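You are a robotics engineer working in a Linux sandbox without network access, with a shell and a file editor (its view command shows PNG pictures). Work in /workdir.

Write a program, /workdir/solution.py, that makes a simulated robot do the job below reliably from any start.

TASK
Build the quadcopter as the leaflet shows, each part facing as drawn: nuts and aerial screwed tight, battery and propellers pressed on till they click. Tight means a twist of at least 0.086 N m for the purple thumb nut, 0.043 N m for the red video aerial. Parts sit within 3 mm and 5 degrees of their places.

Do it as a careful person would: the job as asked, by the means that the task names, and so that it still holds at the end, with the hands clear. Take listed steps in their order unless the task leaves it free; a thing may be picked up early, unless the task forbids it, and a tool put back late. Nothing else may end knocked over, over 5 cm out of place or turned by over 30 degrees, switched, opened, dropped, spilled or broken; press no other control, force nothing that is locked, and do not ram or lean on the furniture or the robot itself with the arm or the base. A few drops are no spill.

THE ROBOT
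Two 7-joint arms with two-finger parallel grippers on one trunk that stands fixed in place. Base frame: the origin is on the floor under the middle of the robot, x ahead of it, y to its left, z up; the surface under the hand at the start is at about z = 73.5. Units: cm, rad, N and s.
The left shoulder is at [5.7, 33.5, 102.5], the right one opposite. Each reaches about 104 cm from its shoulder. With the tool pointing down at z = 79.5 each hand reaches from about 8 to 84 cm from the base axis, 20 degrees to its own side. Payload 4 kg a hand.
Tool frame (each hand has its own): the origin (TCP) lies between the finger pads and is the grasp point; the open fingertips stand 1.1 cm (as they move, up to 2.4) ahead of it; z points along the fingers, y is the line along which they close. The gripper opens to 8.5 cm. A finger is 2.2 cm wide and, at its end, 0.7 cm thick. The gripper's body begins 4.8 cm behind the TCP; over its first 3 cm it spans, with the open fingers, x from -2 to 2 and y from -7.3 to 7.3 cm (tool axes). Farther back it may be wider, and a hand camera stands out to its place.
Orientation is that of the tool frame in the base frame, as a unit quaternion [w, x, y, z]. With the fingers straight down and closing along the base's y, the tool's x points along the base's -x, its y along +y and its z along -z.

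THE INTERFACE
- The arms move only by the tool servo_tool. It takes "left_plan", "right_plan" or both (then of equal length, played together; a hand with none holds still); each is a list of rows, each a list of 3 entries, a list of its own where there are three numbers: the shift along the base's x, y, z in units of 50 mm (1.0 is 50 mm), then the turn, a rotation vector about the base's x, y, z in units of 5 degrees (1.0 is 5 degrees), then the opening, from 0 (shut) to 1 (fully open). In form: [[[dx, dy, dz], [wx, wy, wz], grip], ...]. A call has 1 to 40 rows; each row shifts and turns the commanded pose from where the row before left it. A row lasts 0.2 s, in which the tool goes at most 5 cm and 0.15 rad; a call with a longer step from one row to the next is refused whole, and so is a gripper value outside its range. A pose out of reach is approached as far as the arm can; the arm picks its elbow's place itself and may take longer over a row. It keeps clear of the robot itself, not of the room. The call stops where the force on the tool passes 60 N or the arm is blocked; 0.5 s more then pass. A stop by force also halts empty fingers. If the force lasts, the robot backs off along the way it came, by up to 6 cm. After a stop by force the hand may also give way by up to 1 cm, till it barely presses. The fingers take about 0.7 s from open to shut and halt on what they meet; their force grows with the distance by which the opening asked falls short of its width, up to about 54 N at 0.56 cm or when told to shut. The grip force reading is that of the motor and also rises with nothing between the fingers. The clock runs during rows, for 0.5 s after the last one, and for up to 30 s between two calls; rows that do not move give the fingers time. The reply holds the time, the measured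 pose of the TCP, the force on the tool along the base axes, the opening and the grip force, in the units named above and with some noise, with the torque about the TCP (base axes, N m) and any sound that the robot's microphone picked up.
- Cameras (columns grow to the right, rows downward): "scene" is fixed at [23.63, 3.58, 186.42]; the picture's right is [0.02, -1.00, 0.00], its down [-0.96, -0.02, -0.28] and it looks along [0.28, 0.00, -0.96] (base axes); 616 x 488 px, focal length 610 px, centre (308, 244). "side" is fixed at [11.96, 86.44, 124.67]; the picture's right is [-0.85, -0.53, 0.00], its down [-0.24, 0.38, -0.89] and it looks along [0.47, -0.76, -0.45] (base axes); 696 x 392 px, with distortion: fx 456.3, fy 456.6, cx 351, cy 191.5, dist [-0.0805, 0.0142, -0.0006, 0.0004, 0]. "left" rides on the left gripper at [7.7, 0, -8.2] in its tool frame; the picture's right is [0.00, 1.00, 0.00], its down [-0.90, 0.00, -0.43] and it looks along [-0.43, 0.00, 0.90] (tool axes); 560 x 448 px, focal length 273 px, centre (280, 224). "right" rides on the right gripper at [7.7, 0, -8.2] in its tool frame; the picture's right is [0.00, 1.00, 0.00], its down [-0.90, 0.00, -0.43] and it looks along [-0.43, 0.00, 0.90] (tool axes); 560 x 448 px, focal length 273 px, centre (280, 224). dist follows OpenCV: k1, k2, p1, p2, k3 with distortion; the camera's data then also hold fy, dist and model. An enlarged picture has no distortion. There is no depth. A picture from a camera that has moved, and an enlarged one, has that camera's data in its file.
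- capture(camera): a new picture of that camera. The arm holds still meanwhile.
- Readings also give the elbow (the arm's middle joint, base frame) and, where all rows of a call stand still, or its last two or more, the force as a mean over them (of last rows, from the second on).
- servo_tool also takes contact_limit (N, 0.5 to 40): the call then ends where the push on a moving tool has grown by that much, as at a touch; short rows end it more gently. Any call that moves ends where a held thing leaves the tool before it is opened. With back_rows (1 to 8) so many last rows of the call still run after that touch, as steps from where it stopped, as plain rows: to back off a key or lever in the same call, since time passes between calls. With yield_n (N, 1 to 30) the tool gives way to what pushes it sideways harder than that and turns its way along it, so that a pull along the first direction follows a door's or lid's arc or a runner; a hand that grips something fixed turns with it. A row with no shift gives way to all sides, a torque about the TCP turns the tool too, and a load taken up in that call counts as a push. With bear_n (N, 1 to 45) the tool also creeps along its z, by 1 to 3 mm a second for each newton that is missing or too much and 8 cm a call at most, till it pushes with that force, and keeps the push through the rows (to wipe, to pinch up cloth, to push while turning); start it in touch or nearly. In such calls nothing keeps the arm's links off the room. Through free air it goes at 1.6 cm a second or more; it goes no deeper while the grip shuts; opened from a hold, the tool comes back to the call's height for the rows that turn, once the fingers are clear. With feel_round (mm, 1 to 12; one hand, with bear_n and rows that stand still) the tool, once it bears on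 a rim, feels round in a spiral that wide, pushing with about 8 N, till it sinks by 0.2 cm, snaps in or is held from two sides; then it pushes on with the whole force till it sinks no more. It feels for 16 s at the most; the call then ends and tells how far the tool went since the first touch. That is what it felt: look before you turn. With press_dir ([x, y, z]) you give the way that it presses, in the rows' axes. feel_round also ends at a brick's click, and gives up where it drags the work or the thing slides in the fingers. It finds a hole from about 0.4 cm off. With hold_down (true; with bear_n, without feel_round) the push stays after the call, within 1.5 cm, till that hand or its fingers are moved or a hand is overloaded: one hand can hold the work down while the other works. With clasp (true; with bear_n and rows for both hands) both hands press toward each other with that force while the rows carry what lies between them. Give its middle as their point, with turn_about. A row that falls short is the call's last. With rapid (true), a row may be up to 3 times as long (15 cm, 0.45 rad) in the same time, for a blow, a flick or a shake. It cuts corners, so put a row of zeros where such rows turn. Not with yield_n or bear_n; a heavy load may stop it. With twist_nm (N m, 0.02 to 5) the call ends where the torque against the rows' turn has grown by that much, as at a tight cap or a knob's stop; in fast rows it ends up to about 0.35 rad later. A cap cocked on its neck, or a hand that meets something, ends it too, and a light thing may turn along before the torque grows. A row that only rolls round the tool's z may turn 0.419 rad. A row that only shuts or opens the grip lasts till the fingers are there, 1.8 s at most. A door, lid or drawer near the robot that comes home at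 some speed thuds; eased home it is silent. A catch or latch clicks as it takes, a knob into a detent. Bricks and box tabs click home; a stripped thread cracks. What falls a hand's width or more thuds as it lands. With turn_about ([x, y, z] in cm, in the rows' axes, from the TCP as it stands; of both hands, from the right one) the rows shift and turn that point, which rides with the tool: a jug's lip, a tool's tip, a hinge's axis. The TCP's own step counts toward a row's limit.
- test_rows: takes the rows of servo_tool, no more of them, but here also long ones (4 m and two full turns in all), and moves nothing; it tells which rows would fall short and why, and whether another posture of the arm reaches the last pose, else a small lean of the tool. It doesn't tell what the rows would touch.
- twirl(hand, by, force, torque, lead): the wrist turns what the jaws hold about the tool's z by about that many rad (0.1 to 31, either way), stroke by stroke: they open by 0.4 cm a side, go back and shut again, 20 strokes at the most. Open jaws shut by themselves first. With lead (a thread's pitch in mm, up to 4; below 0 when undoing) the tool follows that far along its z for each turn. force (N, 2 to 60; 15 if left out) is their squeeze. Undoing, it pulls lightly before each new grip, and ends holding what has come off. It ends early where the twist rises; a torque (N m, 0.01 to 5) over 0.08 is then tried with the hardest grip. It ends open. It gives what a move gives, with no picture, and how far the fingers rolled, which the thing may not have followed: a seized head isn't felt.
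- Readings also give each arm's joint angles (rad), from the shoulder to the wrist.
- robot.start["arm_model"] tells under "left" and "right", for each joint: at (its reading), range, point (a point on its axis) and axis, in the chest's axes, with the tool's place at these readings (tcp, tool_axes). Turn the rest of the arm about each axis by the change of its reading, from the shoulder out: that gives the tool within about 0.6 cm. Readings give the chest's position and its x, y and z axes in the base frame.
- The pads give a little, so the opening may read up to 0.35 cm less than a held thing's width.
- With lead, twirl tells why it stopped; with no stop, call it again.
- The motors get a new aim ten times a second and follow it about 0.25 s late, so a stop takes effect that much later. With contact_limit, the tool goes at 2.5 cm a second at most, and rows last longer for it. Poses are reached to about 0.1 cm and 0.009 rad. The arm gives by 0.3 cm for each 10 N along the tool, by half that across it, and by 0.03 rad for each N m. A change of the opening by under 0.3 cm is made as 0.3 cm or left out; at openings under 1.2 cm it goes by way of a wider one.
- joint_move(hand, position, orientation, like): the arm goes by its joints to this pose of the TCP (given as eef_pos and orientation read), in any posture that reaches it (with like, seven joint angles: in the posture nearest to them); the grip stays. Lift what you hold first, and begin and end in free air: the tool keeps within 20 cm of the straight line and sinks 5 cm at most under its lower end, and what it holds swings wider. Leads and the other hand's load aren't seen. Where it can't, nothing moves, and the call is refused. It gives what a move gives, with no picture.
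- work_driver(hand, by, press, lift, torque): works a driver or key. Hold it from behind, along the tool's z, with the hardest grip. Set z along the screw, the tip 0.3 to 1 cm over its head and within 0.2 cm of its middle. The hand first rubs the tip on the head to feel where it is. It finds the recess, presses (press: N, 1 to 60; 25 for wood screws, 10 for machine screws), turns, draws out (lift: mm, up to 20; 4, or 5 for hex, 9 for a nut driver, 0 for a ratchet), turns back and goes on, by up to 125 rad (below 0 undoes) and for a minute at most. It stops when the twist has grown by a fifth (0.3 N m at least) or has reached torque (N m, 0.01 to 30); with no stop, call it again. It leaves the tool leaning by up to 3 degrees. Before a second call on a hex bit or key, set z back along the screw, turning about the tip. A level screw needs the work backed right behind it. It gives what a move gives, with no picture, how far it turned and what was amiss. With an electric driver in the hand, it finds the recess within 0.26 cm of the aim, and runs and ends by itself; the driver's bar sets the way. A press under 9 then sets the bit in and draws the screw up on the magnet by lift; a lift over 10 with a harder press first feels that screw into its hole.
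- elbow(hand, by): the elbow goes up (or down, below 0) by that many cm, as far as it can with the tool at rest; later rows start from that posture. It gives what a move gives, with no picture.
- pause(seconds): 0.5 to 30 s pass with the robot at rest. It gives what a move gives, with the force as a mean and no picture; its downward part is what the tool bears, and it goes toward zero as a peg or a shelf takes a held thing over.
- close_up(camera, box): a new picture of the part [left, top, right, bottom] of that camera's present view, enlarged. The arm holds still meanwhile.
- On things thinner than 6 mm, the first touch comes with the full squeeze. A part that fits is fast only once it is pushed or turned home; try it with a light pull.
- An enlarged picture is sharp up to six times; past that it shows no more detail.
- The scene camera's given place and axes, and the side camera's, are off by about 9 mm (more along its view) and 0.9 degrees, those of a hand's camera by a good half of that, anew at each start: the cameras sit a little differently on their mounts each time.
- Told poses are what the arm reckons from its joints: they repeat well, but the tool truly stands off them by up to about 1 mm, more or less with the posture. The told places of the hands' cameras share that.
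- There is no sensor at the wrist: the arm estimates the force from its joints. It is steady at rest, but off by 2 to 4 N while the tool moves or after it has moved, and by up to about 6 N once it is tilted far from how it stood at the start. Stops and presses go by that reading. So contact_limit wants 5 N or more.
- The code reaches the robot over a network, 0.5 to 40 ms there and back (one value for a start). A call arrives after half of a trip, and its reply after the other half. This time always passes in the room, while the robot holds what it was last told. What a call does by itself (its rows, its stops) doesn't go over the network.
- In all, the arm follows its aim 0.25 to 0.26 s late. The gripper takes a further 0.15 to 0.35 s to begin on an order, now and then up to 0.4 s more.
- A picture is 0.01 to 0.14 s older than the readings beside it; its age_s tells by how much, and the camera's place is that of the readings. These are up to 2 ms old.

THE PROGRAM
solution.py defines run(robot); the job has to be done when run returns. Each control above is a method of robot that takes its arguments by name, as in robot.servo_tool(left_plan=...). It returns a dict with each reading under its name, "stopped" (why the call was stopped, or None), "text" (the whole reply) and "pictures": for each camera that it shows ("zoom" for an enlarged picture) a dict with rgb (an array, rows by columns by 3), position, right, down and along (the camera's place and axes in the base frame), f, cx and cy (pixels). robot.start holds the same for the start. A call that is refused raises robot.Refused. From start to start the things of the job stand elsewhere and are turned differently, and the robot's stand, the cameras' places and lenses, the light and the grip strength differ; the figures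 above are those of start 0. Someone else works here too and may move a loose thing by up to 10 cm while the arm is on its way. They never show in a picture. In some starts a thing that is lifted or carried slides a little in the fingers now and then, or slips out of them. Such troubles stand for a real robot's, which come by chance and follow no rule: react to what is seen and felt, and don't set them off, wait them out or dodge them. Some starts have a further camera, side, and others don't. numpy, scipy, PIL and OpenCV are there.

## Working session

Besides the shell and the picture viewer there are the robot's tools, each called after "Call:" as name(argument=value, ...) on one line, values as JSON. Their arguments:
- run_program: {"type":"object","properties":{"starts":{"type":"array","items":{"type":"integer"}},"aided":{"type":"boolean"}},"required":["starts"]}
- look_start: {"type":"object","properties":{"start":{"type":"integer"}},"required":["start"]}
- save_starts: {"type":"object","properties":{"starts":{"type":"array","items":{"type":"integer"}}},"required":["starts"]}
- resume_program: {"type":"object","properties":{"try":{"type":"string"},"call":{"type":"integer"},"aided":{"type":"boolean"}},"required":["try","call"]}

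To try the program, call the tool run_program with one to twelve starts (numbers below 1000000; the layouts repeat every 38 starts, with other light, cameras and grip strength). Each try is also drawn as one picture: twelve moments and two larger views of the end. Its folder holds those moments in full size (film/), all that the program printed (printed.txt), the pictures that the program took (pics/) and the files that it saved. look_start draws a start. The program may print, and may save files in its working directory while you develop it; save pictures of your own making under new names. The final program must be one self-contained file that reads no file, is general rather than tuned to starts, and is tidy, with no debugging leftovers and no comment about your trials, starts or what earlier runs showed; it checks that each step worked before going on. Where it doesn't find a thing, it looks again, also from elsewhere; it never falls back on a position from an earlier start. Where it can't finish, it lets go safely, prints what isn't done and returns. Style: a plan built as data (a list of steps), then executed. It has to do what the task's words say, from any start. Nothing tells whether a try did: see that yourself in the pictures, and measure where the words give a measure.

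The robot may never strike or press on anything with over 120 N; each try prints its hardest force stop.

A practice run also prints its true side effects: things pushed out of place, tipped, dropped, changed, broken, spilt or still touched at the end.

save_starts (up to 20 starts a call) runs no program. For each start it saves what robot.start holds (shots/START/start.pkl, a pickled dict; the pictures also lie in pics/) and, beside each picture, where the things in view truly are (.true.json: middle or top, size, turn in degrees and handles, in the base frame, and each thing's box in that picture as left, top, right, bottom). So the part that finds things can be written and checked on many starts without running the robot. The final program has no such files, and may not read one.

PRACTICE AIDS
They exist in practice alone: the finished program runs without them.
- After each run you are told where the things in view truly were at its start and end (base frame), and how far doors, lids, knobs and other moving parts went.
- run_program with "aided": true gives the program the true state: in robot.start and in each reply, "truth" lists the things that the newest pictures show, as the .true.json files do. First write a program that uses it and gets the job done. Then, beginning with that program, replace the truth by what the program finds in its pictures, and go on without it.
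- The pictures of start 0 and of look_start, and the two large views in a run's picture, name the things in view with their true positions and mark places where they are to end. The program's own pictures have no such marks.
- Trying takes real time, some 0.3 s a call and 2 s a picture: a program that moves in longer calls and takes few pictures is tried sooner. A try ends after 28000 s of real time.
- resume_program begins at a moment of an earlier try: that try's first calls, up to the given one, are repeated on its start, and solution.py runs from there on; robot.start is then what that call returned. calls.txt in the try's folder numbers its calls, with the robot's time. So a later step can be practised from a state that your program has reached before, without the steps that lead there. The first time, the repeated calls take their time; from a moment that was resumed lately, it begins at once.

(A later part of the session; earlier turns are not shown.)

```bash
cd /workdir; cat src/f_hand.py src/g_kinds.py src/h_bench.py
```

```text
# ----------------------------------------------------------------------------
# The hands: reach, motion and pictures.
# ----------------------------------------------------------------------------

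DOWN = turn("y", 180)
FULL_OPENING = 8.5
CAMERA_MOUNT = pose([[0, -0.9026, -0.4305], [1, 0, 0], [0, -0.4305, 0.9026]], (7.695, 0, -8.084))
UPPER_ARM, FOREARM, WRIST = 42.1, 31.4, 31.0


class Trouble(Exception):
    """A step did not go as planned."""


def tool_at(place, yaw, lean=0.0):
    """A tool pointing down; a lean tips it away from its camera's side, which goes down."""
    return shift(*place) @ turn("z", yaw) @ turn("y", -lean) @ DOWN


def lean_and_yaw(T):
    """Split a tool's orientation into a lean (rotation vector) and a yaw."""
    axis = np.cross(-UP, T[:3, 2])
    lean = unit(axis) * np.arctan2(np.linalg.norm(axis), -T[2, 2])
    return lean, yaw_of(from_step(np.r_[0, 0, 0, -lean]) @ T @ DOWN)


class Hand:
    def __init__(self, robot, name, readings):
        self.robot, self.name, self.readings = robot, name, readings
        self.side = 1 if name == "left" else -1
        self.shoulder = np.add(robot.start["chest position"], robot.start["arm_model"][name]["point"][1])
        self.opening = min(FULL_OPENING, self.width)
        self.correction = np.eye(4)
        self.bias = np.zeros(3)
        self.shunned = []
        self.parked = False
        self.clicked = False
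        self.load, self.load_pose, self.grip, self.origin = None, None, None, None

    def reading(self, key):
        return self.readings[f"{self.name}_{key}"]

    @property
    def width(self):
        return self.reading("grip_width")

    @property
    def tool(self):
        rotation = Rotation.from_quat(np.roll(self.reading("orientation"), -1)).as_matrix()
        return pose(rotation, self.reading("eef_pos") + self.bias)

    @property
    def mount(self):
        return CAMERA_MOUNT @ self.correction

    def send(self, control, **arguments):
        reply = getattr(self.robot, control)(**arguments)
        self.readings.update(reply)
        self.clicked |= any(sound in str(reply.get("heard")) for sound in ("snap", "click"))
        return reply

    # Reach

    def bearing(self, T):
        return np.degrees(np.arctan2(*(apply(T, (0, 0, -WRIST)) - self.shoulder)[1::-1]))

    def posture(self, T):
        """The arm's stretch, the wrist's bend and its roll for tool poses, with the elbow up."""
        to_wrist = T[..., :3, 3] - WRIST * T[..., :3, 2] - self.shoulder
        stretch = np.linalg.norm(to_wrist, axis=-1, keepdims=True)
        ahead = to_wrist / stretch
        along = np.minimum(UPPER_ARM, (stretch ** 2 + UPPER_ARM ** 2 - FOREARM ** 2) / (2 * stretch))
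        elbow = ahead * along + unit(UP - ahead * ahead[..., 2:]) * np.sqrt(UPPER_ARM ** 2 - along ** 2)
        x, y, z = np.einsum("...ji,...j->i...", T[..., :3, :3], unit(to_wrist - elbow))
        return stretch[..., 0], np.degrees(np.arccos(z)), np.degrees(np.arctan2(y, x))

    def strain(self, T):
        """How awkward tool poses are for the arm: 0 when easy, above 1 when out of reach."""
        stretch, bend, roll = self.posture(T)
        limits = [(stretch - 63) / 9, (35 - stretch) / 8, (bend - 98) / 14, (25 - bend) / 15, (abs(roll) - 130) / 28]
        for failed, strain in self.shunned:
            limits.append(strain * (np.abs(T - failed)[..., :3, :] * [10, 10, 10, 1] < 3).all((-1, -2)))
        return np.maximum(0, np.max(limits, 0))

    # Motion

    def route(self, start, goal, fineness=1.0):
        """Poses from start to goal, turning the way that keeps the wrist within its range."""
        (lean0, yaw0), (lean1, yaw1) = lean_and_yaw(start), lean_and_yaw(goal)
        roll0 = self.posture(start)[2]
        if np.allclose(start, self.tool, atol=1e-6):
            measured = -self.side * np.degrees(self.reading("joint angles")[6])
            roll0 = measured + wrap(roll0 - measured)
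        expected = self.posture(goal)[2] - roll0 + wrap(self.bearing(goal) - self.bearing(start))
        spin = expected + wrap(yaw1 - yaw0 - expected)
        if abs(wrap(spin)) < 10:
            spin = wrap(spin)
        way = goal[:3, 3] - start[:3, 3]
        angle = abs(spin) + np.degrees(np.linalg.norm(lean1 - lean0))
        count = max(1, int(np.ceil(max(np.linalg.norm(way) / 3.5, angle / 7.5) / fineness)))
        return [from_step(np.r_[start[:3, 3] + s * way, lean0 + s * (lean1 - lean0)])
                @ turn("z", yaw0 + s * spin) @ DOWN for s in np.arange(1, count + 1) / count]

    def row(self, step=(0, 0, 0), rotation=(0, 0, 0)):
        return [[float(d) / 5 for d in step], [float(np.degrees(w)) / 5 for w in rotation],
                float(np.clip(self.opening / FULL_OPENING, 0, 1))]

    def play(self, rows, **options):
        for first in range(0, len(rows), 40):
            reply = self.send("servo_tool", **{f"{self.name}_plan": rows[first:first + 40]}, **options)
            if reply["stopped"]:
                break
        return reply

    def go(self, *goals, **options):
        """Move through the goals; whether it got there undisturbed."""
        poses = [self.tool]
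        for goal in goals:
            poses += self.route(poses[-1], goal)
        rows = [self.row(b[:3, 3] - a[:3, 3], to_step(b @ inverse(a))[3:]) for a, b in zip(poses, poses[1:])]
        return not self.play(rows, **options)["stopped"]

    def slide(self, way, stride=2.0, **options):
        """Move straight by a vector, in rows of that length."""
        count = max(1, int(np.ceil(np.linalg.norm(way) / stride)))
        return self.play([self.row(np.asarray(way) / count)] * count, **options)

    def miss(self, goal):
        """By how much the tool is off a pose, turns counted at a lever of 5 cm."""
        step = to_step(inverse(goal) @ self.tool)
        return max(np.linalg.norm(step[:3]), 5 * np.linalg.norm(step[3:]))

    def set_opening(self, width):
        self.opening = width
        self.play([self.row()])

    def bear(self, force, rows=5):
        """Push along the tool's axis; a force of 1 eases off again."""
        self.play([self.row()] * rows, bear_n=force)

    # Pictures

    def aimed_at(self, point, yaw, lean, distance):
        """The tool pose from which the camera looks straight at a point."""
        T = tool_at(point, yaw, lean)
        return T @ shift(*-apply(self.mount, (0, 0, distance)))

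    def shoot(self, middle, share):
        """An enlarged picture; its middle and its size are given as shares of the whole."""
        size = np.array(self.robot.start["pictures"][self.name]["rgb"].shape[1::-1])
        half = np.clip(share, 1 / 6, 0.99) / 2
        middle = np.clip(middle, half, 1 - half)
        box = np.clip(np.round([(middle - half) * size, (middle + half) * size], 1), 0, size)
        picture = self.robot.close_up(camera=self.name, box=box.ravel().tolist())["pictures"]["zoom"]
        view = View(picture, self.correction)
        view.tool = view.told @ inverse(CAMERA_MOUNT)
        self.bias = view.tool[:3, 3] - self.reading("eef_pos")
        return view

    def shoot_at(self, points, margin=0.8):
        """An enlarged picture that just takes in the points."""
        lens = self.robot.start["pictures"][self.name]
        size = np.array(lens["rgb"].shape[1::-1], float)
        local = apply(inverse(self.tool @ self.mount), points)
        depth = np.maximum(local[:, 2:], 2.0)
        pixels, pad = (lens["cx"], lens["cy"]) + lens["f"] * local[:, :2] / depth, lens["f"] * margin / depth
        low, high = np.clip((pixels - pad).min(0) / size, 0, 1), np.clip((pixels + pad).max(0) / size, 0, 1)
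        return self.shoot((low + high) / 2, (high - low).max())

    def calibrate(self, sightings, shape):
        """Correct the camera's mount so that the sightings (view, pose) of one thing on the table agree."""
        corners = shape.points[::max(1, len(shape.points) // 40)]
        seen = [(view.told, apply(inverse(view.camera) @ T, corners)) for view, T in sightings]

        def errors(values):
            truth = sightings[0][1].copy()
            truth = flat(*truth[:2, 3] + values[6:8], yaw_of(truth) + values[8], TABLE)
            gaps = []
            for told, local in seen:
                expected = apply(inverse(told @ from_step(values[:6])) @ truth, corners)
                gaps.append((expected[:, :2] / expected[:, 2:] - local[:, :2] / local[:, 2:]) * 20)
            return np.r_[np.ravel(gaps), 0.1 * values[:3], 5 * values[3:6]]

        solution = least_squares(errors, np.zeros(9), loss="soft_l1", f_scale=0.05)
        self.correction = from_step(solution.x[:6])
        return np.sqrt(np.mean(solution.fun ** 2))


# ----------------------------------------------------------------------------
# The kinds of thing on the table, and the plan.
# ----------------------------------------------------------------------------

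UPRIGHT = np.eye(4)
ACROSS, ALONG, ENDWISE = ([axis, -axis] for axis in np.eye(3)[[1, 0, 2]])
ROUND = [heading(angle) for angle in range(0, 360, 15)]


@dataclass
class Grip:
    """A place for the jaws: its middle, its width, the lines to close along and how far below it the tips go."""
    point: tuple
    width: float
    lines: list
    depth: float
    drawback: float = 0.0


class Kind:
    """A kind of thing.

    The period is the turn about z after which it looks the same, 0 if it is round. The rests
    are the ways it may lie on the table, and the lookout is the side to have the camera on.
    """

    def __init__(self, name, solids, grips=(), period=360, rests=(UPRIGHT,), lookout=None):
        self.name, self.shape, self.grips, self.period = name, Shape(solids), grips, period
        self.rests, self.lookout = rests, lookout
        low, high = self.shape.points.min(0), self.shape.points.max(0)
        self.bounds = Shape([prism(oblong(low[0], high[0], low[1], high[1]), low[2], high[2], "unsure")])
        self.spins = range(0, 360, period or 15)

    @cached_property
    def patterns(self):
        return [Pattern(self.shape, rest, self.period or 1 if tilt_of(rest) < 5 else 360) for rest in self.rests]

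    @cached_property
    def cloud(self):
        return self.shape.surface(0.35 if self.shape.radius < 20 else 1.2)


ARM_GRIPS = [Grip((2.0, 0, 1.7), 1.61, ACROSS, 0.65), Grip((4.6, 0, 1.6), 1.42, ACROSS, 0.65, 0.3),
             Grip((MOTOR, 0, 3.2), 2.8, ROUND, 0.6, 0.6)]
PROPELLER_GRIPS = [Grip((0, 0, 1.3), 1.42, ROUND, 0.5)]

LEAFLET = Kind("leaflet", leaflet())
BOTTOM = Kind("bottom plate", bottom_plate(), [Grip((0, 0, 0.65), 6.6, ACROSS, 0.4)])
TOP = Kind("top plate", top_plate(), [Grip((0, 0, 0.9), 4.22, ACROSS, 0.42), Grip((0, 0, 0.75), 7.92, ALONG, 0.3, 1.0)])
YELLOW_PROPELLER = Kind("yellow propeller", propeller("yellow", 1), PROPELLER_GRIPS, 120)
BLUE_PROPELLER = Kind("blue propeller", propeller("blue", -1), PROPELLER_GRIPS, 120)
BATTERY = Kind("battery", battery(), [Grip((0, 0, 2.1), 3.51, ACROSS, 0.75), Grip((0, 0, 2.1), 7.22, ALONG, 0.8, 0.6)])
RED_ARM = Kind("red arm", motor_arm("red"), ARM_GRIPS, lookout=(-1, 0, 0))
WHITE_ARM = Kind("white arm", motor_arm("white"), ARM_GRIPS, lookout=(-1, 0, 0))
DRIVER = Kind("driver board", driver_board(), [Grip((0, 0, 0.8), 3.9, ACROSS, 0.5)])
CONTROLLER = Kind("flight controller", controller(),
                  [Grip((0, 0, 0.8), 3.9, ACROSS, 0.5), Grip((0, 0, 0.8), 3.9, ALONG, 0.5, 0.3)])
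AERIAL = Kind("aerial", aerial(), [Grip((0, 0, 6.05), 1.79, ROUND, 0.8), Grip((0, 0, 3.6), 7.21, ENDWISE, 0.6, 0.8)],
              0, [shift(z=0.65) @ turn("y", 87.4)])
STAND = Kind("stand", stand(), period=90)
CAMERA = Kind("camera", drone_camera(), [Grip((0, 0, 1.7), 2.4, ACROSS, 0.65)])
NUT = Kind("thumb nut", thumb_nut(), [Grip((0, 0, 1.45), 1.54, ROUND, 0.37)], 0)

# What to look for and how many, the things that are hardest to mistake first.
INVENTORY = [(LEAFLET, 1), (BOTTOM, 1), (TOP, 1), (YELLOW_PROPELLER, 2), (BLUE_PROPELLER, 2), (BATTERY, 1),
             (RED_ARM, 2), (WHITE_ARM, 2), (DRIVER, 1), (CONTROLLER, 1), (AERIAL, 1), (STAND, 1), (CAMERA, 1), (NUT, 4)]
EARLY = (DRIVER, CONTROLLER, CAMERA)


@dataclass
class Step:
    """A part goes onto its seat, a pose on the host.

    It is free from lead cm above the seat, and slides down to stop cm above it. From there it
    is screwed or pressed home. Once snug, a screw is tightened by a turn under a push (N).
    """
    name: str
    kind: Kind
    host: str
    seat: np.ndarray
    lead: float
    stop: float = 0.0
    fastening: str = "none"
    tightening: float = 0.0
    push: float = 0.0


BASE = "bottom plate"
QUARTERS = {"front left": 45, "front right": -45, "rear left": 135, "rear right": -135}
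PLAN = [
    Step("driver board", DRIVER, BASE, shift(z=0.91), 2.5),
    Step("flight controller", CONTROLLER, BASE, shift(z=1.86), 1.55),
    Step("camera", CAMERA, BASE, shift(6.4, 0, 0.89), 0.75),
    *[Step(f"{quarter} arm", RED_ARM if "front" in quarter else WHITE_ARM, BASE,
           turn("z", angle) @ shift(STUD, 0, 0.04), 4.55) for quarter, angle in QUARTERS.items()],
    Step("top plate", TOP, BASE, shift(z=ROOF + 0.04), 1.55),
    *[Step(f"{quarter} nut", NUT, BASE, turn("z", angle) @ shift(STUD, 0, ROOF + 0.33), 1.25, 0.41, "screw", 56, 15)
      for quarter, angle in QUARTERS.items()],
    Step("aerial", AERIAL, "top plate", shift(-6.4, 0, 0.52), 0.7, 0.2, "screw", 16, 7),
    Step("battery", BATTERY, "top plate", shift(z=0.38), 0.9, 0.13, "press"),
    *[Step(f"{quarter} propeller", BLUE_PROPELLER if quarter in ("front left", "rear right") else YELLOW_PROPELLER,
           f"{quarter} arm", shift(MOTOR, 0, BELL + 0.07), 0.8, 0.14, "press") for quarter in QUARTERS],
]


def place_in_drone(step):
    """A step's seat in the frame of the bottom plate."""
    host = [other for other in PLAN if other.name == step.host]
    return place_in_drone(host[0]) @ step.seat if host else step.seat


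# ----------------------------------------------------------------------------
# The bench: where everything is, and where there is room.
# ----------------------------------------------------------------------------

ON_TABLE = (1.5, 1.5, 0.01, 0.03, 0.03, 20)


@lru_cache(None)
def whole_hand(tenths):
    return Shape(gripper(tenths / 10) + wrist())


def form_of_hand(width):
    return whole_hand(round(10 * width))


@lru_cache(None)
def fingers(tenths):
    """The gripper as it hides things from its own camera."""
    return Shape(gripper(tenths / 10, 0.06))


class Part:
    """A thing with its pose, None while that is not known; a mounted part rides on the base."""

    def __init__(self, kind):
        self.kind, self.shape = kind, kind.shape
        self.base, self.placed = None, None

    @property
    def pose(self):
        if self.base is None:
            return self.placed
        return None if self.base.pose is None else self.base.pose @ self.placed

    @pose.setter
    def pose(self, T):
        self.placed = T if self.base is None else inverse(self.base.pose) @ T

    def ride_on(self, base):
        T, self.base = self.pose, base
        self.pose = T

    @property
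    def middle(self):
        return apply(self.pose, self.shape.middle)

    @property
    def cloud(self):
        return apply(self.pose, self.kind.cloud)


class Bench:
    def __init__(self):
        self.parts = [Part(kind) for kind, count in INVENTORY for _ in range(count)]
        self.leaflet, self.base = self.parts[:2]
        self.built = {BASE: self.base}
        self.drone = BOTTOM
        self.table = None

    def known(self, but=()):
        return [part for part in self.parts if part.pose is not None and part not in but]

    def loose(self):
        return [part for part in self.known([self.base]) if part.kind.grips and part.base is None]

    def perched(self):
        """The part that is on the drone but not yet mounted, if any."""
        return next((part for part in self.parts if part.base and part not in self.built.values()), None)

    def near(self, place, distance, but=()):
        return [part for part in self.known(but) if np.linalg.norm(part.middle - place) < distance + part.shape.radius]

    def scene(self, place, distance, but=()):
        return [(part.shape, part.pose) for part in self.near(place, distance, but)]

    def attach(self, name, part):
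        """Count a part as belonging to the drone from now on."""
        self.built[name] = part
        self.drone = Kind("drone", [*self.drone.shape.solids, *(solid.moved(part.placed) for solid in part.shape.solids)])

    def looks_of(self, part):
        return self.drone if part is self.base else part.kind

    def missing(self):
        return [part for part in self.parts if part.base is None and part.pose is None]

    def room(self, form, T, but=(), within=3.0):
        """The least gap between a shape and the things around it; the leaflet is given a wide berth."""
        gap = within
        for part in self.near(apply(T, form.middle), form.radius + within, but):
            berth = 1.0 if part.kind is LEAFLET else 0.0
            gap = min(gap, form.gap(apply(inverse(T) @ part.pose, part.kind.cloud), gap + berth) - berth)
        return gap

    def confirm(self, views):
        """Measure the things anew where they were thought to be, and forget those that aren't there."""
        for part in [self.base, *self.loose()]:
            if part.pose is not None:
                merit, T = self.trial(views, self.looks_of(part), part.pose, 1.0)
                part.pose = T if merit > 0.35 else None

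    def identify(self, views, wanted):
        """Find the wanted parts in the views, among the things that are not yet accounted for."""
        for part in wanted:
            part.pose = None
        screen = None if self.leaflet.pose is None else apply(self.leaflet.pose, LEAFLET.shape.points)
        chart = Chart(views, self.table, screen)
        taken = chart.covered(np.concatenate([np.zeros((1, 3))] + [part.cloud for part in self.known([self.leaflet])]), 0.35)
        for kind in dict.fromkeys(map(self.looks_of, wanted)):
            missing = [part for part in wanted if self.looks_of(part) is kind]
            proposals = [match for pattern in kind.patterns for match in chart.matches(pattern, taken, len(missing) + 3)]
            trials = [self.trial(views, kind, guess, score) for score, guess in proposals]
            for score, T in sorted(trials, key=lambda trial: -trial[0]):
                if missing and score > 0.25 and taken[chart.cells(apply(T, kind.cloud))].mean() < 0.55:
                    missing.pop().pose = T
                    taken |= chart.covered(apply(T, kind.cloud), 0.35)

    def trial(self, views, kind, guess, score):
        """Fit a proposal to the views that show it best; its merit and its pose."""
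        def merit(view):
            shown = view.inside(view.project(apply(guess, kind.shape.points))).mean()
            return shown - 0.5 * abs(unit(view.eye - guess[:3, 3])[2] - 0.87)
        outcomes = []
        for view in sorted(views, key=merit)[-3:]:
            if merit(view) > max(map(merit, views)) - 0.3:
                found = fit([view], kind.shape, guess, (), ON_TABLE, 1.0)
                outcomes.append((np.sqrt(score) * found.score * likeness(view, kind.shape, found.pose), found.pose))
        return max(outcomes, key=lambda outcome: outcome[0])
```

```bash
cd /workdir; cat src/i_choose.py src/j_move.py src/k_look.py
```

```text
# ----------------------------------------------------------------------------
# Choosing: grasps, places to set things down, and the place to build.
# ----------------------------------------------------------------------------

LEANS = (0, 12, -12, 24, -24, 35, -35, 45, -45, 52, -52)
LEAST_ROOM = 0.12


@dataclass
class Transfer:
    """A way to take a part somewhere; the hold is the tool's pose in the part's frame."""
    part: Part
    hand: Hand
    grip: Grip
    hold: np.ndarray
    opening: float
    goal: np.ndarray
    cost: float


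def lean_of(T):
    return np.degrees(np.arccos(np.clip(-T[..., 2, 2], -1, 1)))


def holds_on(kind, T, leans):
    """The grips and tool poses (in the part's frame) with which a part can be taken up."""
    for grip in kind.grips:
        point = apply(T, grip.point)
        depth = min(grip.depth, point[2] - TABLE - 0.2)
        for across in grip.lines @ T[:3, :3].T:
            if abs(across[2]) < (0.13 if tilt_of(T) > 30 else 0.5):
                ahead = unit(np.cross(across, UP))
                frame = inverse(T) @ pose(np.column_stack([ahead, across, np.cross(ahead, across)]), point)
                for lean in leans:
                    beyond = (depth - 1.1 * abs(np.sin(np.radians(lean)))) / np.cos(np.radians(lean))
                    yield grip, frame @ turn("y", -lean) @ DOWN @ shift(z=beyond - fingertip(grip.width))


def room_to_grip(bench, part, T, grip, hold, opening):
    """The least gap around the hand, open and shut, when it is at a part in this pose."""
    tool, gap = T @ hold, 1.0
    for width in (opening, grip.width + 0.3):
        form = form_of_hand(width)
        heights = apply(tool, form.points)[:, 2] - TABLE
        if heights.min() < 0.1 or heights[form.points[:, 2] < -3].min() < 0.8:
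            return -1.0
        if form.gap(apply(inverse(hold), part.kind.cloud), 0.1) < 0.03:
            return -1.0
        gap = bench.room(form, tool, [part], gap)
    return gap


def best_transfer(bench, hands, part, start, goals, straight):
    """The cheapest way to take a part from a pose to one of the goals, or None.

    If it is to be straight, the tool has to point down at the goal.
    """
    holds = list(holds_on(part.kind, start, (0,) if straight else LEANS))
    if not holds or not len(goals):
        return None
    in_part = np.array([hold for _, hold in holds])
    picks, places = start @ in_part, np.array(goals)[:, None] @ in_part
    turning = np.arccos(np.clip(((places[..., :3, :3] * picks[:, :3, :3]).sum((-1, -2)) - 1) / 2, -1, 1))
    awkward = ([grip.drawback for grip, _ in holds] + 0.05 * turning + (lean_of(picks) + lean_of(places)) / 80
               + np.where(lean_of(places) > (12 if straight else 55), np.inf, 0))
    if straight and part.kind.lookout is not None:
        awkward += 0.15 * (1 - in_part[:, :3, 0] @ part.kind.lookout)
    strains = np.array([np.broadcast_arrays(hand.strain(picks), hand.strain(places)) for hand in hands])
    costs = awkward + np.where(strains.max(1) > 1, np.inf, 0.5 * (strains ** 2).sum(1))

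    @lru_cache(None)
    def room_at_start(k):
        grip, hold = holds[k]
        openings = [min(FULL_OPENING, grip.width + more) for more in (1.5, 0.8)]
        rooms = [room_to_grip(bench, part, start, grip, hold, opening) for opening in openings]
        return (rooms[0], openings[0]) if rooms[0] >= min(0.5, rooms[1]) else (rooms[1], openings[1])

    best = None
    for index in np.argsort(costs, axis=None)[:3000]:
        h, g, k = np.unravel_index(index, costs.shape)
        if costs[h, g, k] >= (best.cost - 0.05 if best else np.inf):
            break
        (grip, hold), (room, opening) = holds[k], room_at_start(k)
        if room > LEAST_ROOM:
            room = min(room, room_to_grip(bench, part, goals[g], grip, hold, grip.width + 0.7))
            cost = costs[h, g, k] + max(0, 0.6 - room)
            if room > LEAST_ROOM and (best is None or cost < best.cost):
                best = Transfer(part, hands[h], grip, hold, opening, goals[g], cost)
    return best


def gap_to_drone(sites, points):
    """How far points lie from the finished drone's arms and body, for sites given as (x, y, yaw)."""
    sites = np.asarray(sites, float)
    local = (points[:, :2] @ [1, 1j] - (sites[..., :2] @ [1, 1j])[..., None]) * np.exp(-1j * np.radians(sites[..., 2:] + 45))
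    along, aside = np.maximum(abs(local.real), abs(local.imag)), np.minimum(abs(local.real), abs(local.imag))
    return np.minimum(np.hypot(np.maximum(along - STUD - MOTOR, 0), aside) - 1.6, abs(local) - 8.2)


def in_the_way(sites, part, T):
    """Whether a loose part in this pose hampers the building, or could no longer be taken up."""
    grip = apply(T, [part.kind.grips[0].point])
    wide_berth = 8.0 if part.kind.period == 120 else 4.0
    return ((gap_to_drone(sites, apply(T, part.kind.cloud[::25])).min(-1) < 1.5)
            | (gap_to_drone(sites, grip)[..., 0] < wide_berth))


def best_site(bench, hands):
    """Where to build, as (x, y, yaw): where the fewest things have to be moved beforehand."""
    here = (*bench.base.pose[:2, 3], yaw_of(bench.base.pose))
    sites = np.array([here, *product(range(36, 72, 2), range(-30, 31, 2), here[2] + np.arange(-45, 45, 15))])
    moved = np.arange(len(sites)) > 0
    motors = (sites[:, :2] @ [1, 1j])[:, None] + (STUD + MOTOR) * np.exp(1j * np.radians(sites[:, 2:] + CORNERS))
    motors = np.stack([motors.real, motors.imag], -1)
    shoulders = np.array([hand.shoulder[:2] for hand in hands])
    to_motors = np.linalg.norm(motors - shoulders[:, None, None], axis=-1)
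    to_middle = np.linalg.norm(sites[:, :2] - shoulders[:, None], axis=-1)
    reaches_motors = (to_motors.max(-1) < 69) & (to_motors.min(-1) > 30)
    reaches_body = (to_middle < 61) & (to_middle > 37)

    cost = moved * (1.0 + 0.01 * np.linalg.norm(sites[:, :2] - here[:2], axis=1) + 0.001 * abs(sites[:, 2] - here[2]))
    takes = np.linalg.norm(here[:2] - shoulders, axis=1) < 73
    cost += moved * ~(takes[:, None] & (to_middle < 69)).any(0)
    cost += 0.05 * np.maximum(0, to_middle.min(0) - 55)
    cost += 50 * ((to_motors.min(0).max(-1) > 68) | ~reaches_body.any(0) | (inland(bench.table, motors).min(-1) < 5))
    for part in bench.known([bench.base]):
        if part.kind is LEAFLET:
            cost += 50 * (gap_to_drone(sites, part.cloud[part.cloud[:, 2] < TABLE + 1]).min(-1) < 6)
        elif part.kind is STAND:
            cost += 50 * (gap_to_drone(sites, part.cloud[::25]).min(-1) < 2)
        else:
            takes = np.linalg.norm(part.middle[:2] - shoulders, axis=1) < 70
            delivers = takes[:, None] & (reaches_motors if part.kind.period == 120 else reaches_body)
            hampers = in_the_way(sites, part, part.pose) & (moved | (part.kind not in EARLY))
            cost += np.maximum(hampers, 0.8 * ~delivers.any(0))
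    return sites[cost.argmin()]


def free_spots(bench, hands, part, site):
    """Places with room for a part at any yaw, the best first."""
    spots = np.array(list(product(range(28, 80, 2), range(-56, 57, 2))), float)
    size = np.linalg.norm(part.kind.cloud[:, :2] - part.shape.middle[:2], axis=1).max()
    others = np.concatenate([other.cloud[::8] for other in bench.known([part])])
    room = cKDTree(others[others[:, 2] < TABLE + 8, :2]).query(spots)[0] - size
    clear = gap_to_drone(site, spots) > max(size + 2, 8.5 if part.kind.period == 120 else 5)
    reach = np.array([np.linalg.norm(spots - hand.shoulder[:2], axis=1) for hand in hands])
    cost = (0.3 * np.maximum(0, 6 - room) + 0.03 * np.linalg.norm(spots - part.middle[:2], axis=1)
            + 0.1 * np.maximum(0, abs(reach - 51).min(0) - 11))
    order = [k for k in np.argsort(cost) if clear[k] and room[k] > 1.5 and inland(bench.table, spots[k]) > size + 3]
    chosen = []
    for spot in spots[order]:
        if all(np.linalg.norm(spot - other) > 5 for other in chosen):
            chosen.append(spot)
    return chosen


def resting(kind, spot, rest=UPRIGHT):
    """The poses of a part at rest on a spot."""
    middle = apply(rest, kind.shape.middle)
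    return [flat(*spot, yaw, TABLE) @ shift(-middle[0], -middle[1]) @ rest for yaw in range(0, 360, 15)]


def best_relay(bench, hands, part, site, seats):
    """A way to set a part down upright on a free spot from which it can go to its seat, or else nearer to that."""
    spots = free_spots(bench, hands, part, site)
    options = []
    for spot in spots:
        option = best_transfer(bench, hands, part, part.pose, resting(part.kind, spot), False)
        if option and best_transfer(bench, hands, part, option.goal, seats, True):
            options.append(option)
            if len(options) == 3:
                break
    if options:
        return options[np.argmin([option.cost + 0.1 * k for k, option in enumerate(options)])]
    middle = np.mean([hand.shoulder[:2] for hand in hands], 0) + (42, 0)
    for spot in sorted(spots, key=lambda spot: np.linalg.norm(spot - middle))[:10]:
        for rest in part.kind.rests:
            goals = resting(part.kind, spot, rest)[::2]
            if tilt_of(rest) > 30:
                goals = [T for T in goals if best_transfer(bench, hands, part, T, resting(part.kind, spot), False)]
            option = best_transfer(bench, hands, part, part.pose, goals, False)
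            if option:
                return option
    return None


def best_berth(bench, hand, site):
    """Where to put a load down again: where it came from, if that was on the table, or else on a free spot."""
    part = hand.load
    if apply(hand.origin, part.shape.points)[:, 2].min() < TABLE + 0.3 and bench.room(part.shape, hand.origin, [part]) > 0.3:
        return hand.origin
    goals = [T for spot in free_spots(bench, [hand], part, site)[:4] for T in resting(part.kind, spot)]
    return min(goals, key=lambda T: hand.strain(T @ inverse(hand.load_pose)), default=hand.origin)


# ----------------------------------------------------------------------------
# Moving through free air.
# ----------------------------------------------------------------------------

class Mover:
    def __init__(self, robot):
        readings = dict(robot.start)
        self.hands = [Hand(robot, name, readings) for name in ("left", "right")]
        self.bench = Bench()

    def park(self, hand):
        if not hand.parked:
            self.cross(hand, tool_at((38, 54 * hand.side, TABLE + 32), 90 * hand.side))
            hand.parked = True

    def head_for(self, hand, goal):
        """Move to a pose in free air, or as near as the arm can, with the other hand out of the way."""
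        self.park(self.hands[hand is self.hands[0]])
        hand.parked = False
        self.cross(hand, goal)

    def travel(self, hand, goal):
        self.head_for(hand, goal)
        if hand.miss(goal) > 0.4:
            hand.go(goal)
        if hand.miss(goal) > 0.4:
            hand.shunned.append((goal, 2.0))
            raise Trouble(f"the {hand.name} hand fell short of its pose")

    def cross(self, hand, goal):
        """Move to a pose, passing over all that lies between."""
        start = hand.tool
        forms = [(form_of_hand(max(hand.width, hand.opening)), UPRIGHT)]
        if hand.load:
            forms.append((hand.load.kind.bounds, hand.load_pose))
        for floor in min(start[2, 3], goal[2, 3]) + np.array([0, 1.5, 3, 5, 8, 12, 17, 24]):
            over_start, over_goal = (shift(z=max(0, floor - T[2, 3])) @ T for T in (start, goal))
            if all(apply(T @ held, form.points)[:, 2].min() > TABLE + 1.0
                   and self.bench.room(form, T @ held, [hand.load], 1.2) >= 1.2
                   for T in [over_start, *hand.route(over_start, over_goal, 0.5)] for form, held in forms):
                break
        arrived = hand.go(over_start, over_goal, goal)
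        self.check_load(hand)
        if not arrived:
            raise Trouble(f"the {hand.name} hand was stopped on its way")

    def check_load(self, hand):
        if hand.load and hand.width < hand.grip.width - 0.45:
            part, hand.load = hand.load, None
            part.pose = hand.origin
            raise Trouble(f"the {part.kind.name} slipped out of the fingers")


# ----------------------------------------------------------------------------
# Looking, with the hands' cameras.
# ----------------------------------------------------------------------------

SURVEY_HEIGHT = TABLE + 38.5
CALIBRATION_VIEWS = [(-130, 0, 19), (-90, 22, 22), (-45, 0, 19), (45, 0, 19), (90, -10, 27), (130, 0, 19)]
OUTWARD, INWARD = [(55, 5, 90), (55, 30, 90)], [(55, 56, -90), (55, 30, -90)]
ASLANT = [(42, 30, 40), (42, 5, 30), (62, 5, 30), (64, 30, 45), (60, 42, 180), (56, 12, 165)]
FREE, HELD, SLID = (1, 1, 1, 4, 4, 8), (0.1, 0.1, 0.03, 1, 1, 1), (0.5, 0.05, 0.5, 1, 10, 2)
LOOSELY_SEATED, THREADED = (0.1, 0.1, 0.4, 3, 3, 5), (0.04, 0.04, 0.4, 0.7, 0.7, 1)
SLIDES = [from_step([x, 0, z, 0, np.radians(tip), 0]) for tip in (0, 10, -10, 22, -22)
          for x, z in ((0, 0), (0, 0.7), (0.6, 0), (-0.6, 0))]
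SURE = 0.45


def apart(shape, A, B):
    """How far a shape's points lie apart, at most, between two poses."""
    return np.linalg.norm(apply(A, shape.points) - apply(B, shape.points), axis=1).max()


class Observer(Mover):
    def sweep(self, hand, stations):
        views = []
        hand.opening = FULL_OPENING
        for x, y, yaw in stations:
            self.head_for(hand, tool_at((x, y * hand.side, SURVEY_HEIGHT), yaw * hand.side))
            views += [hand.shoot((middle, 0.45), 0.5) for middle in (0.25, 0.75)]
        return views

    def survey(self):
        """Look the table over from both sides, calibrating the cameras in between."""
        bench = self.bench
        for hand in self.hands:
            hand.go(shift(z=SURVEY_HEIGHT - hand.tool[2, 3]) @ hand.tool)
        outward = {hand: self.sweep(hand, OUTWARD) for hand in self.hands}
        views = sum(outward.values(), [])
        self.take_stock(views)
        for hand in self.hands[::-1]:
            self.calibrate(hand)
            for view in outward[hand]:
                view.camera = view.told @ hand.correction
            views += self.sweep(hand, INWARD)
        self.take_stock(views)
        self.find_missing(views)

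    def take_stock(self, views):
        bench = self.bench
        bench.table = Chart(views).tabletop()
        bench.identify(views, [bench.leaflet])
        bench.identify(views, bench.parts[1:])

    def review(self):
        """Look the table over again, since something is not as it was thought to be."""
        views = [view for hand in self.hands for view in self.sweep(hand, INWARD + OUTWARD)]
        self.bench.confirm(views)
        if self.bench.missing():
            self.bench.identify(views, self.bench.missing())
        self.find_missing(views)

    def find_missing(self, views):
        """Look from further sides for what the views did not show."""
        for hand in self.hands:
            if self.bench.missing():
                views = views + self.sweep(hand, ASLANT)
                self.bench.identify(views, self.bench.missing())

    def calibrate(self, hand):
        """Look at one part from all round, and correct the camera's mount till the views agree."""
        def tour(part):
            facing = hand.bearing(tool_at(part.middle, 0)) + 180
            return np.array([hand.aimed_at(part.middle, facing + roll, lean, distance)
                             for roll, lean, distance in CALIBRATION_VIEWS])

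        def drawback(part):
            room = min(self.bench.room(form_of_hand(FULL_OPENING), T) for T in tour(part))
            return hand.strain(tour(part)).max() + (room < 3) + 0.3 * (part.shape.radius < 4) + 0.2 * (part.kind.period == 120)

        targets = [part for part in self.bench.known() if part.kind.grips and part.kind.period]
        for part in sorted(targets, key=drawback)[:4]:
            sightings = []
            for T in tour(part):
                self.head_for(hand, T)
                view = hand.shoot_at(part.cloud, 1.5)
                around_it = self.surroundings(hand, view, part)
                found = fit([view], part.shape, part.pose, around_it, (2, 2, 0.3, 0.3, 0.3, 10), 2.0)
                found = fit([view], part.shape, found.pose, around_it, FREE, 0.4)
                if found.score > 0.5:
                    sightings.append((view, found.pose))
            if len(sightings) >= 5 and hand.calibrate(sightings, part.shape) < 0.07:
                return
        raise Trouble(f"the {hand.name} camera could not be calibrated")

    def surroundings(self, hand, view, *but):
        """What else may show near some parts: the hand itself, its load and their neighbours."""
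        scene = self.bench.scene(but[0].middle, but[0].shape.radius + 3, [*but, hand.load, self.bench.leaflet])
        scene.append((fingers(round(10 * hand.width)), view.tool))
        if hand.load and hand.load not in but:
            scene.append((hand.load.shape, view.tool @ hand.load_pose))
        return scene

    def spot(self, hand, part):
        """Measure a part that should lie about where it was last seen."""
        view = hand.shoot_at(part.cloud, 1.2)
        around_it = self.surroundings(hand, view, part)
        guesses = [part.pose @ turn("z", spin) for spin in ((0, 90, 180, 270) if part.kind is CONTROLLER else (0,))]
        fits = [fit([view], part.shape, guess, around_it, ON_TABLE, 0.8) for guess in guesses]
        merits = [found.score * likeness(view, part.shape, found.pose, around_it) for found in fits]
        if max(merits) < 0.3:
            raise Trouble(f"the {part.kind.name} is not where it was")
        part.pose = fits[np.argmax(merits)].pose

    def measure_grasp(self, hand, part, grip):
        """Measure a part that the fingers have just shut on, which may have turned it; its pose in the hand."""
        view = hand.shoot_at(part.cloud, 0.8)
        point = apply(part.pose, grip.point)
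        guesses = [about(point, turn("z", angle)) @ part.pose for angle in (0, 6, -6, 12, -12, 18, -18, 24, -24)]
        slack = ON_TABLE if part.base is None else LOOSELY_SEATED
        found = best_fit(view, part.shape, guesses, self.surroundings(hand, view, part), slack, 0.4, enough=0.6)
        return inverse(view.tool) @ found.pose if found.score > SURE else None

    def measure_load(self, hand, view):
        """Measure how the load sits in the fingers, where it may have slid."""
        part = hand.load
        part.pose = view.tool @ hand.load_pose
        around_it = self.surroundings(hand, view, part)
        found = fit([view], part.shape, part.pose, around_it, HELD, 0.3, view.tool)
        if found.score < 0.65 or apart(part.shape, part.pose, found.pose) > 0.15:
            pads = (0, 0, fingertip(hand.width) - 0.4)
            guesses = [view.tool @ about(pads, slide) @ hand.load_pose for slide in SLIDES]
            slid = best_fit(view, part.shape, guesses, around_it, SLID, 0.6, view.tool, max(0.7, found.score - 0.03))
            found = slid if slid.score > found.score - 0.03 else found
        if found.score < SURE:
            raise Trouble(f"the {part.kind.name} could not be made out in the fingers")
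        part.pose, hand.load_pose = found.pose, inverse(view.tool) @ found.pose

    def measure_drone(self, hand, view, span):
        bench = self.bench
        point = hand.tool[:3, 3]
        guesses = [about(point, turn("z", angle)) @ bench.base.pose for angle in (0, -6, 6, -13, -21)]
        around_it = self.surroundings(hand, view, *bench.built.values())
        found = best_fit(view, bench.drone.shape, guesses, around_it, ON_TABLE, span, enough=0.6)
        if found.score < SURE:
            raise Trouble("the drone is not where it was")
        bench.base.pose = found.pose

    def measure_host(self, hand, view, host, span):
        """Measure the drone, and then the part of it that is to take another, as that has some play."""
        self.measure_drone(hand, view, span)
        if host is not self.bench.base:
            around_it = self.surroundings(hand, view, host)
            host.pose = fit([view], host.shape, host.pose, around_it, (0.1, 0.1, 0.01, 0.03, 0.03, 1), 0.2).pose
```

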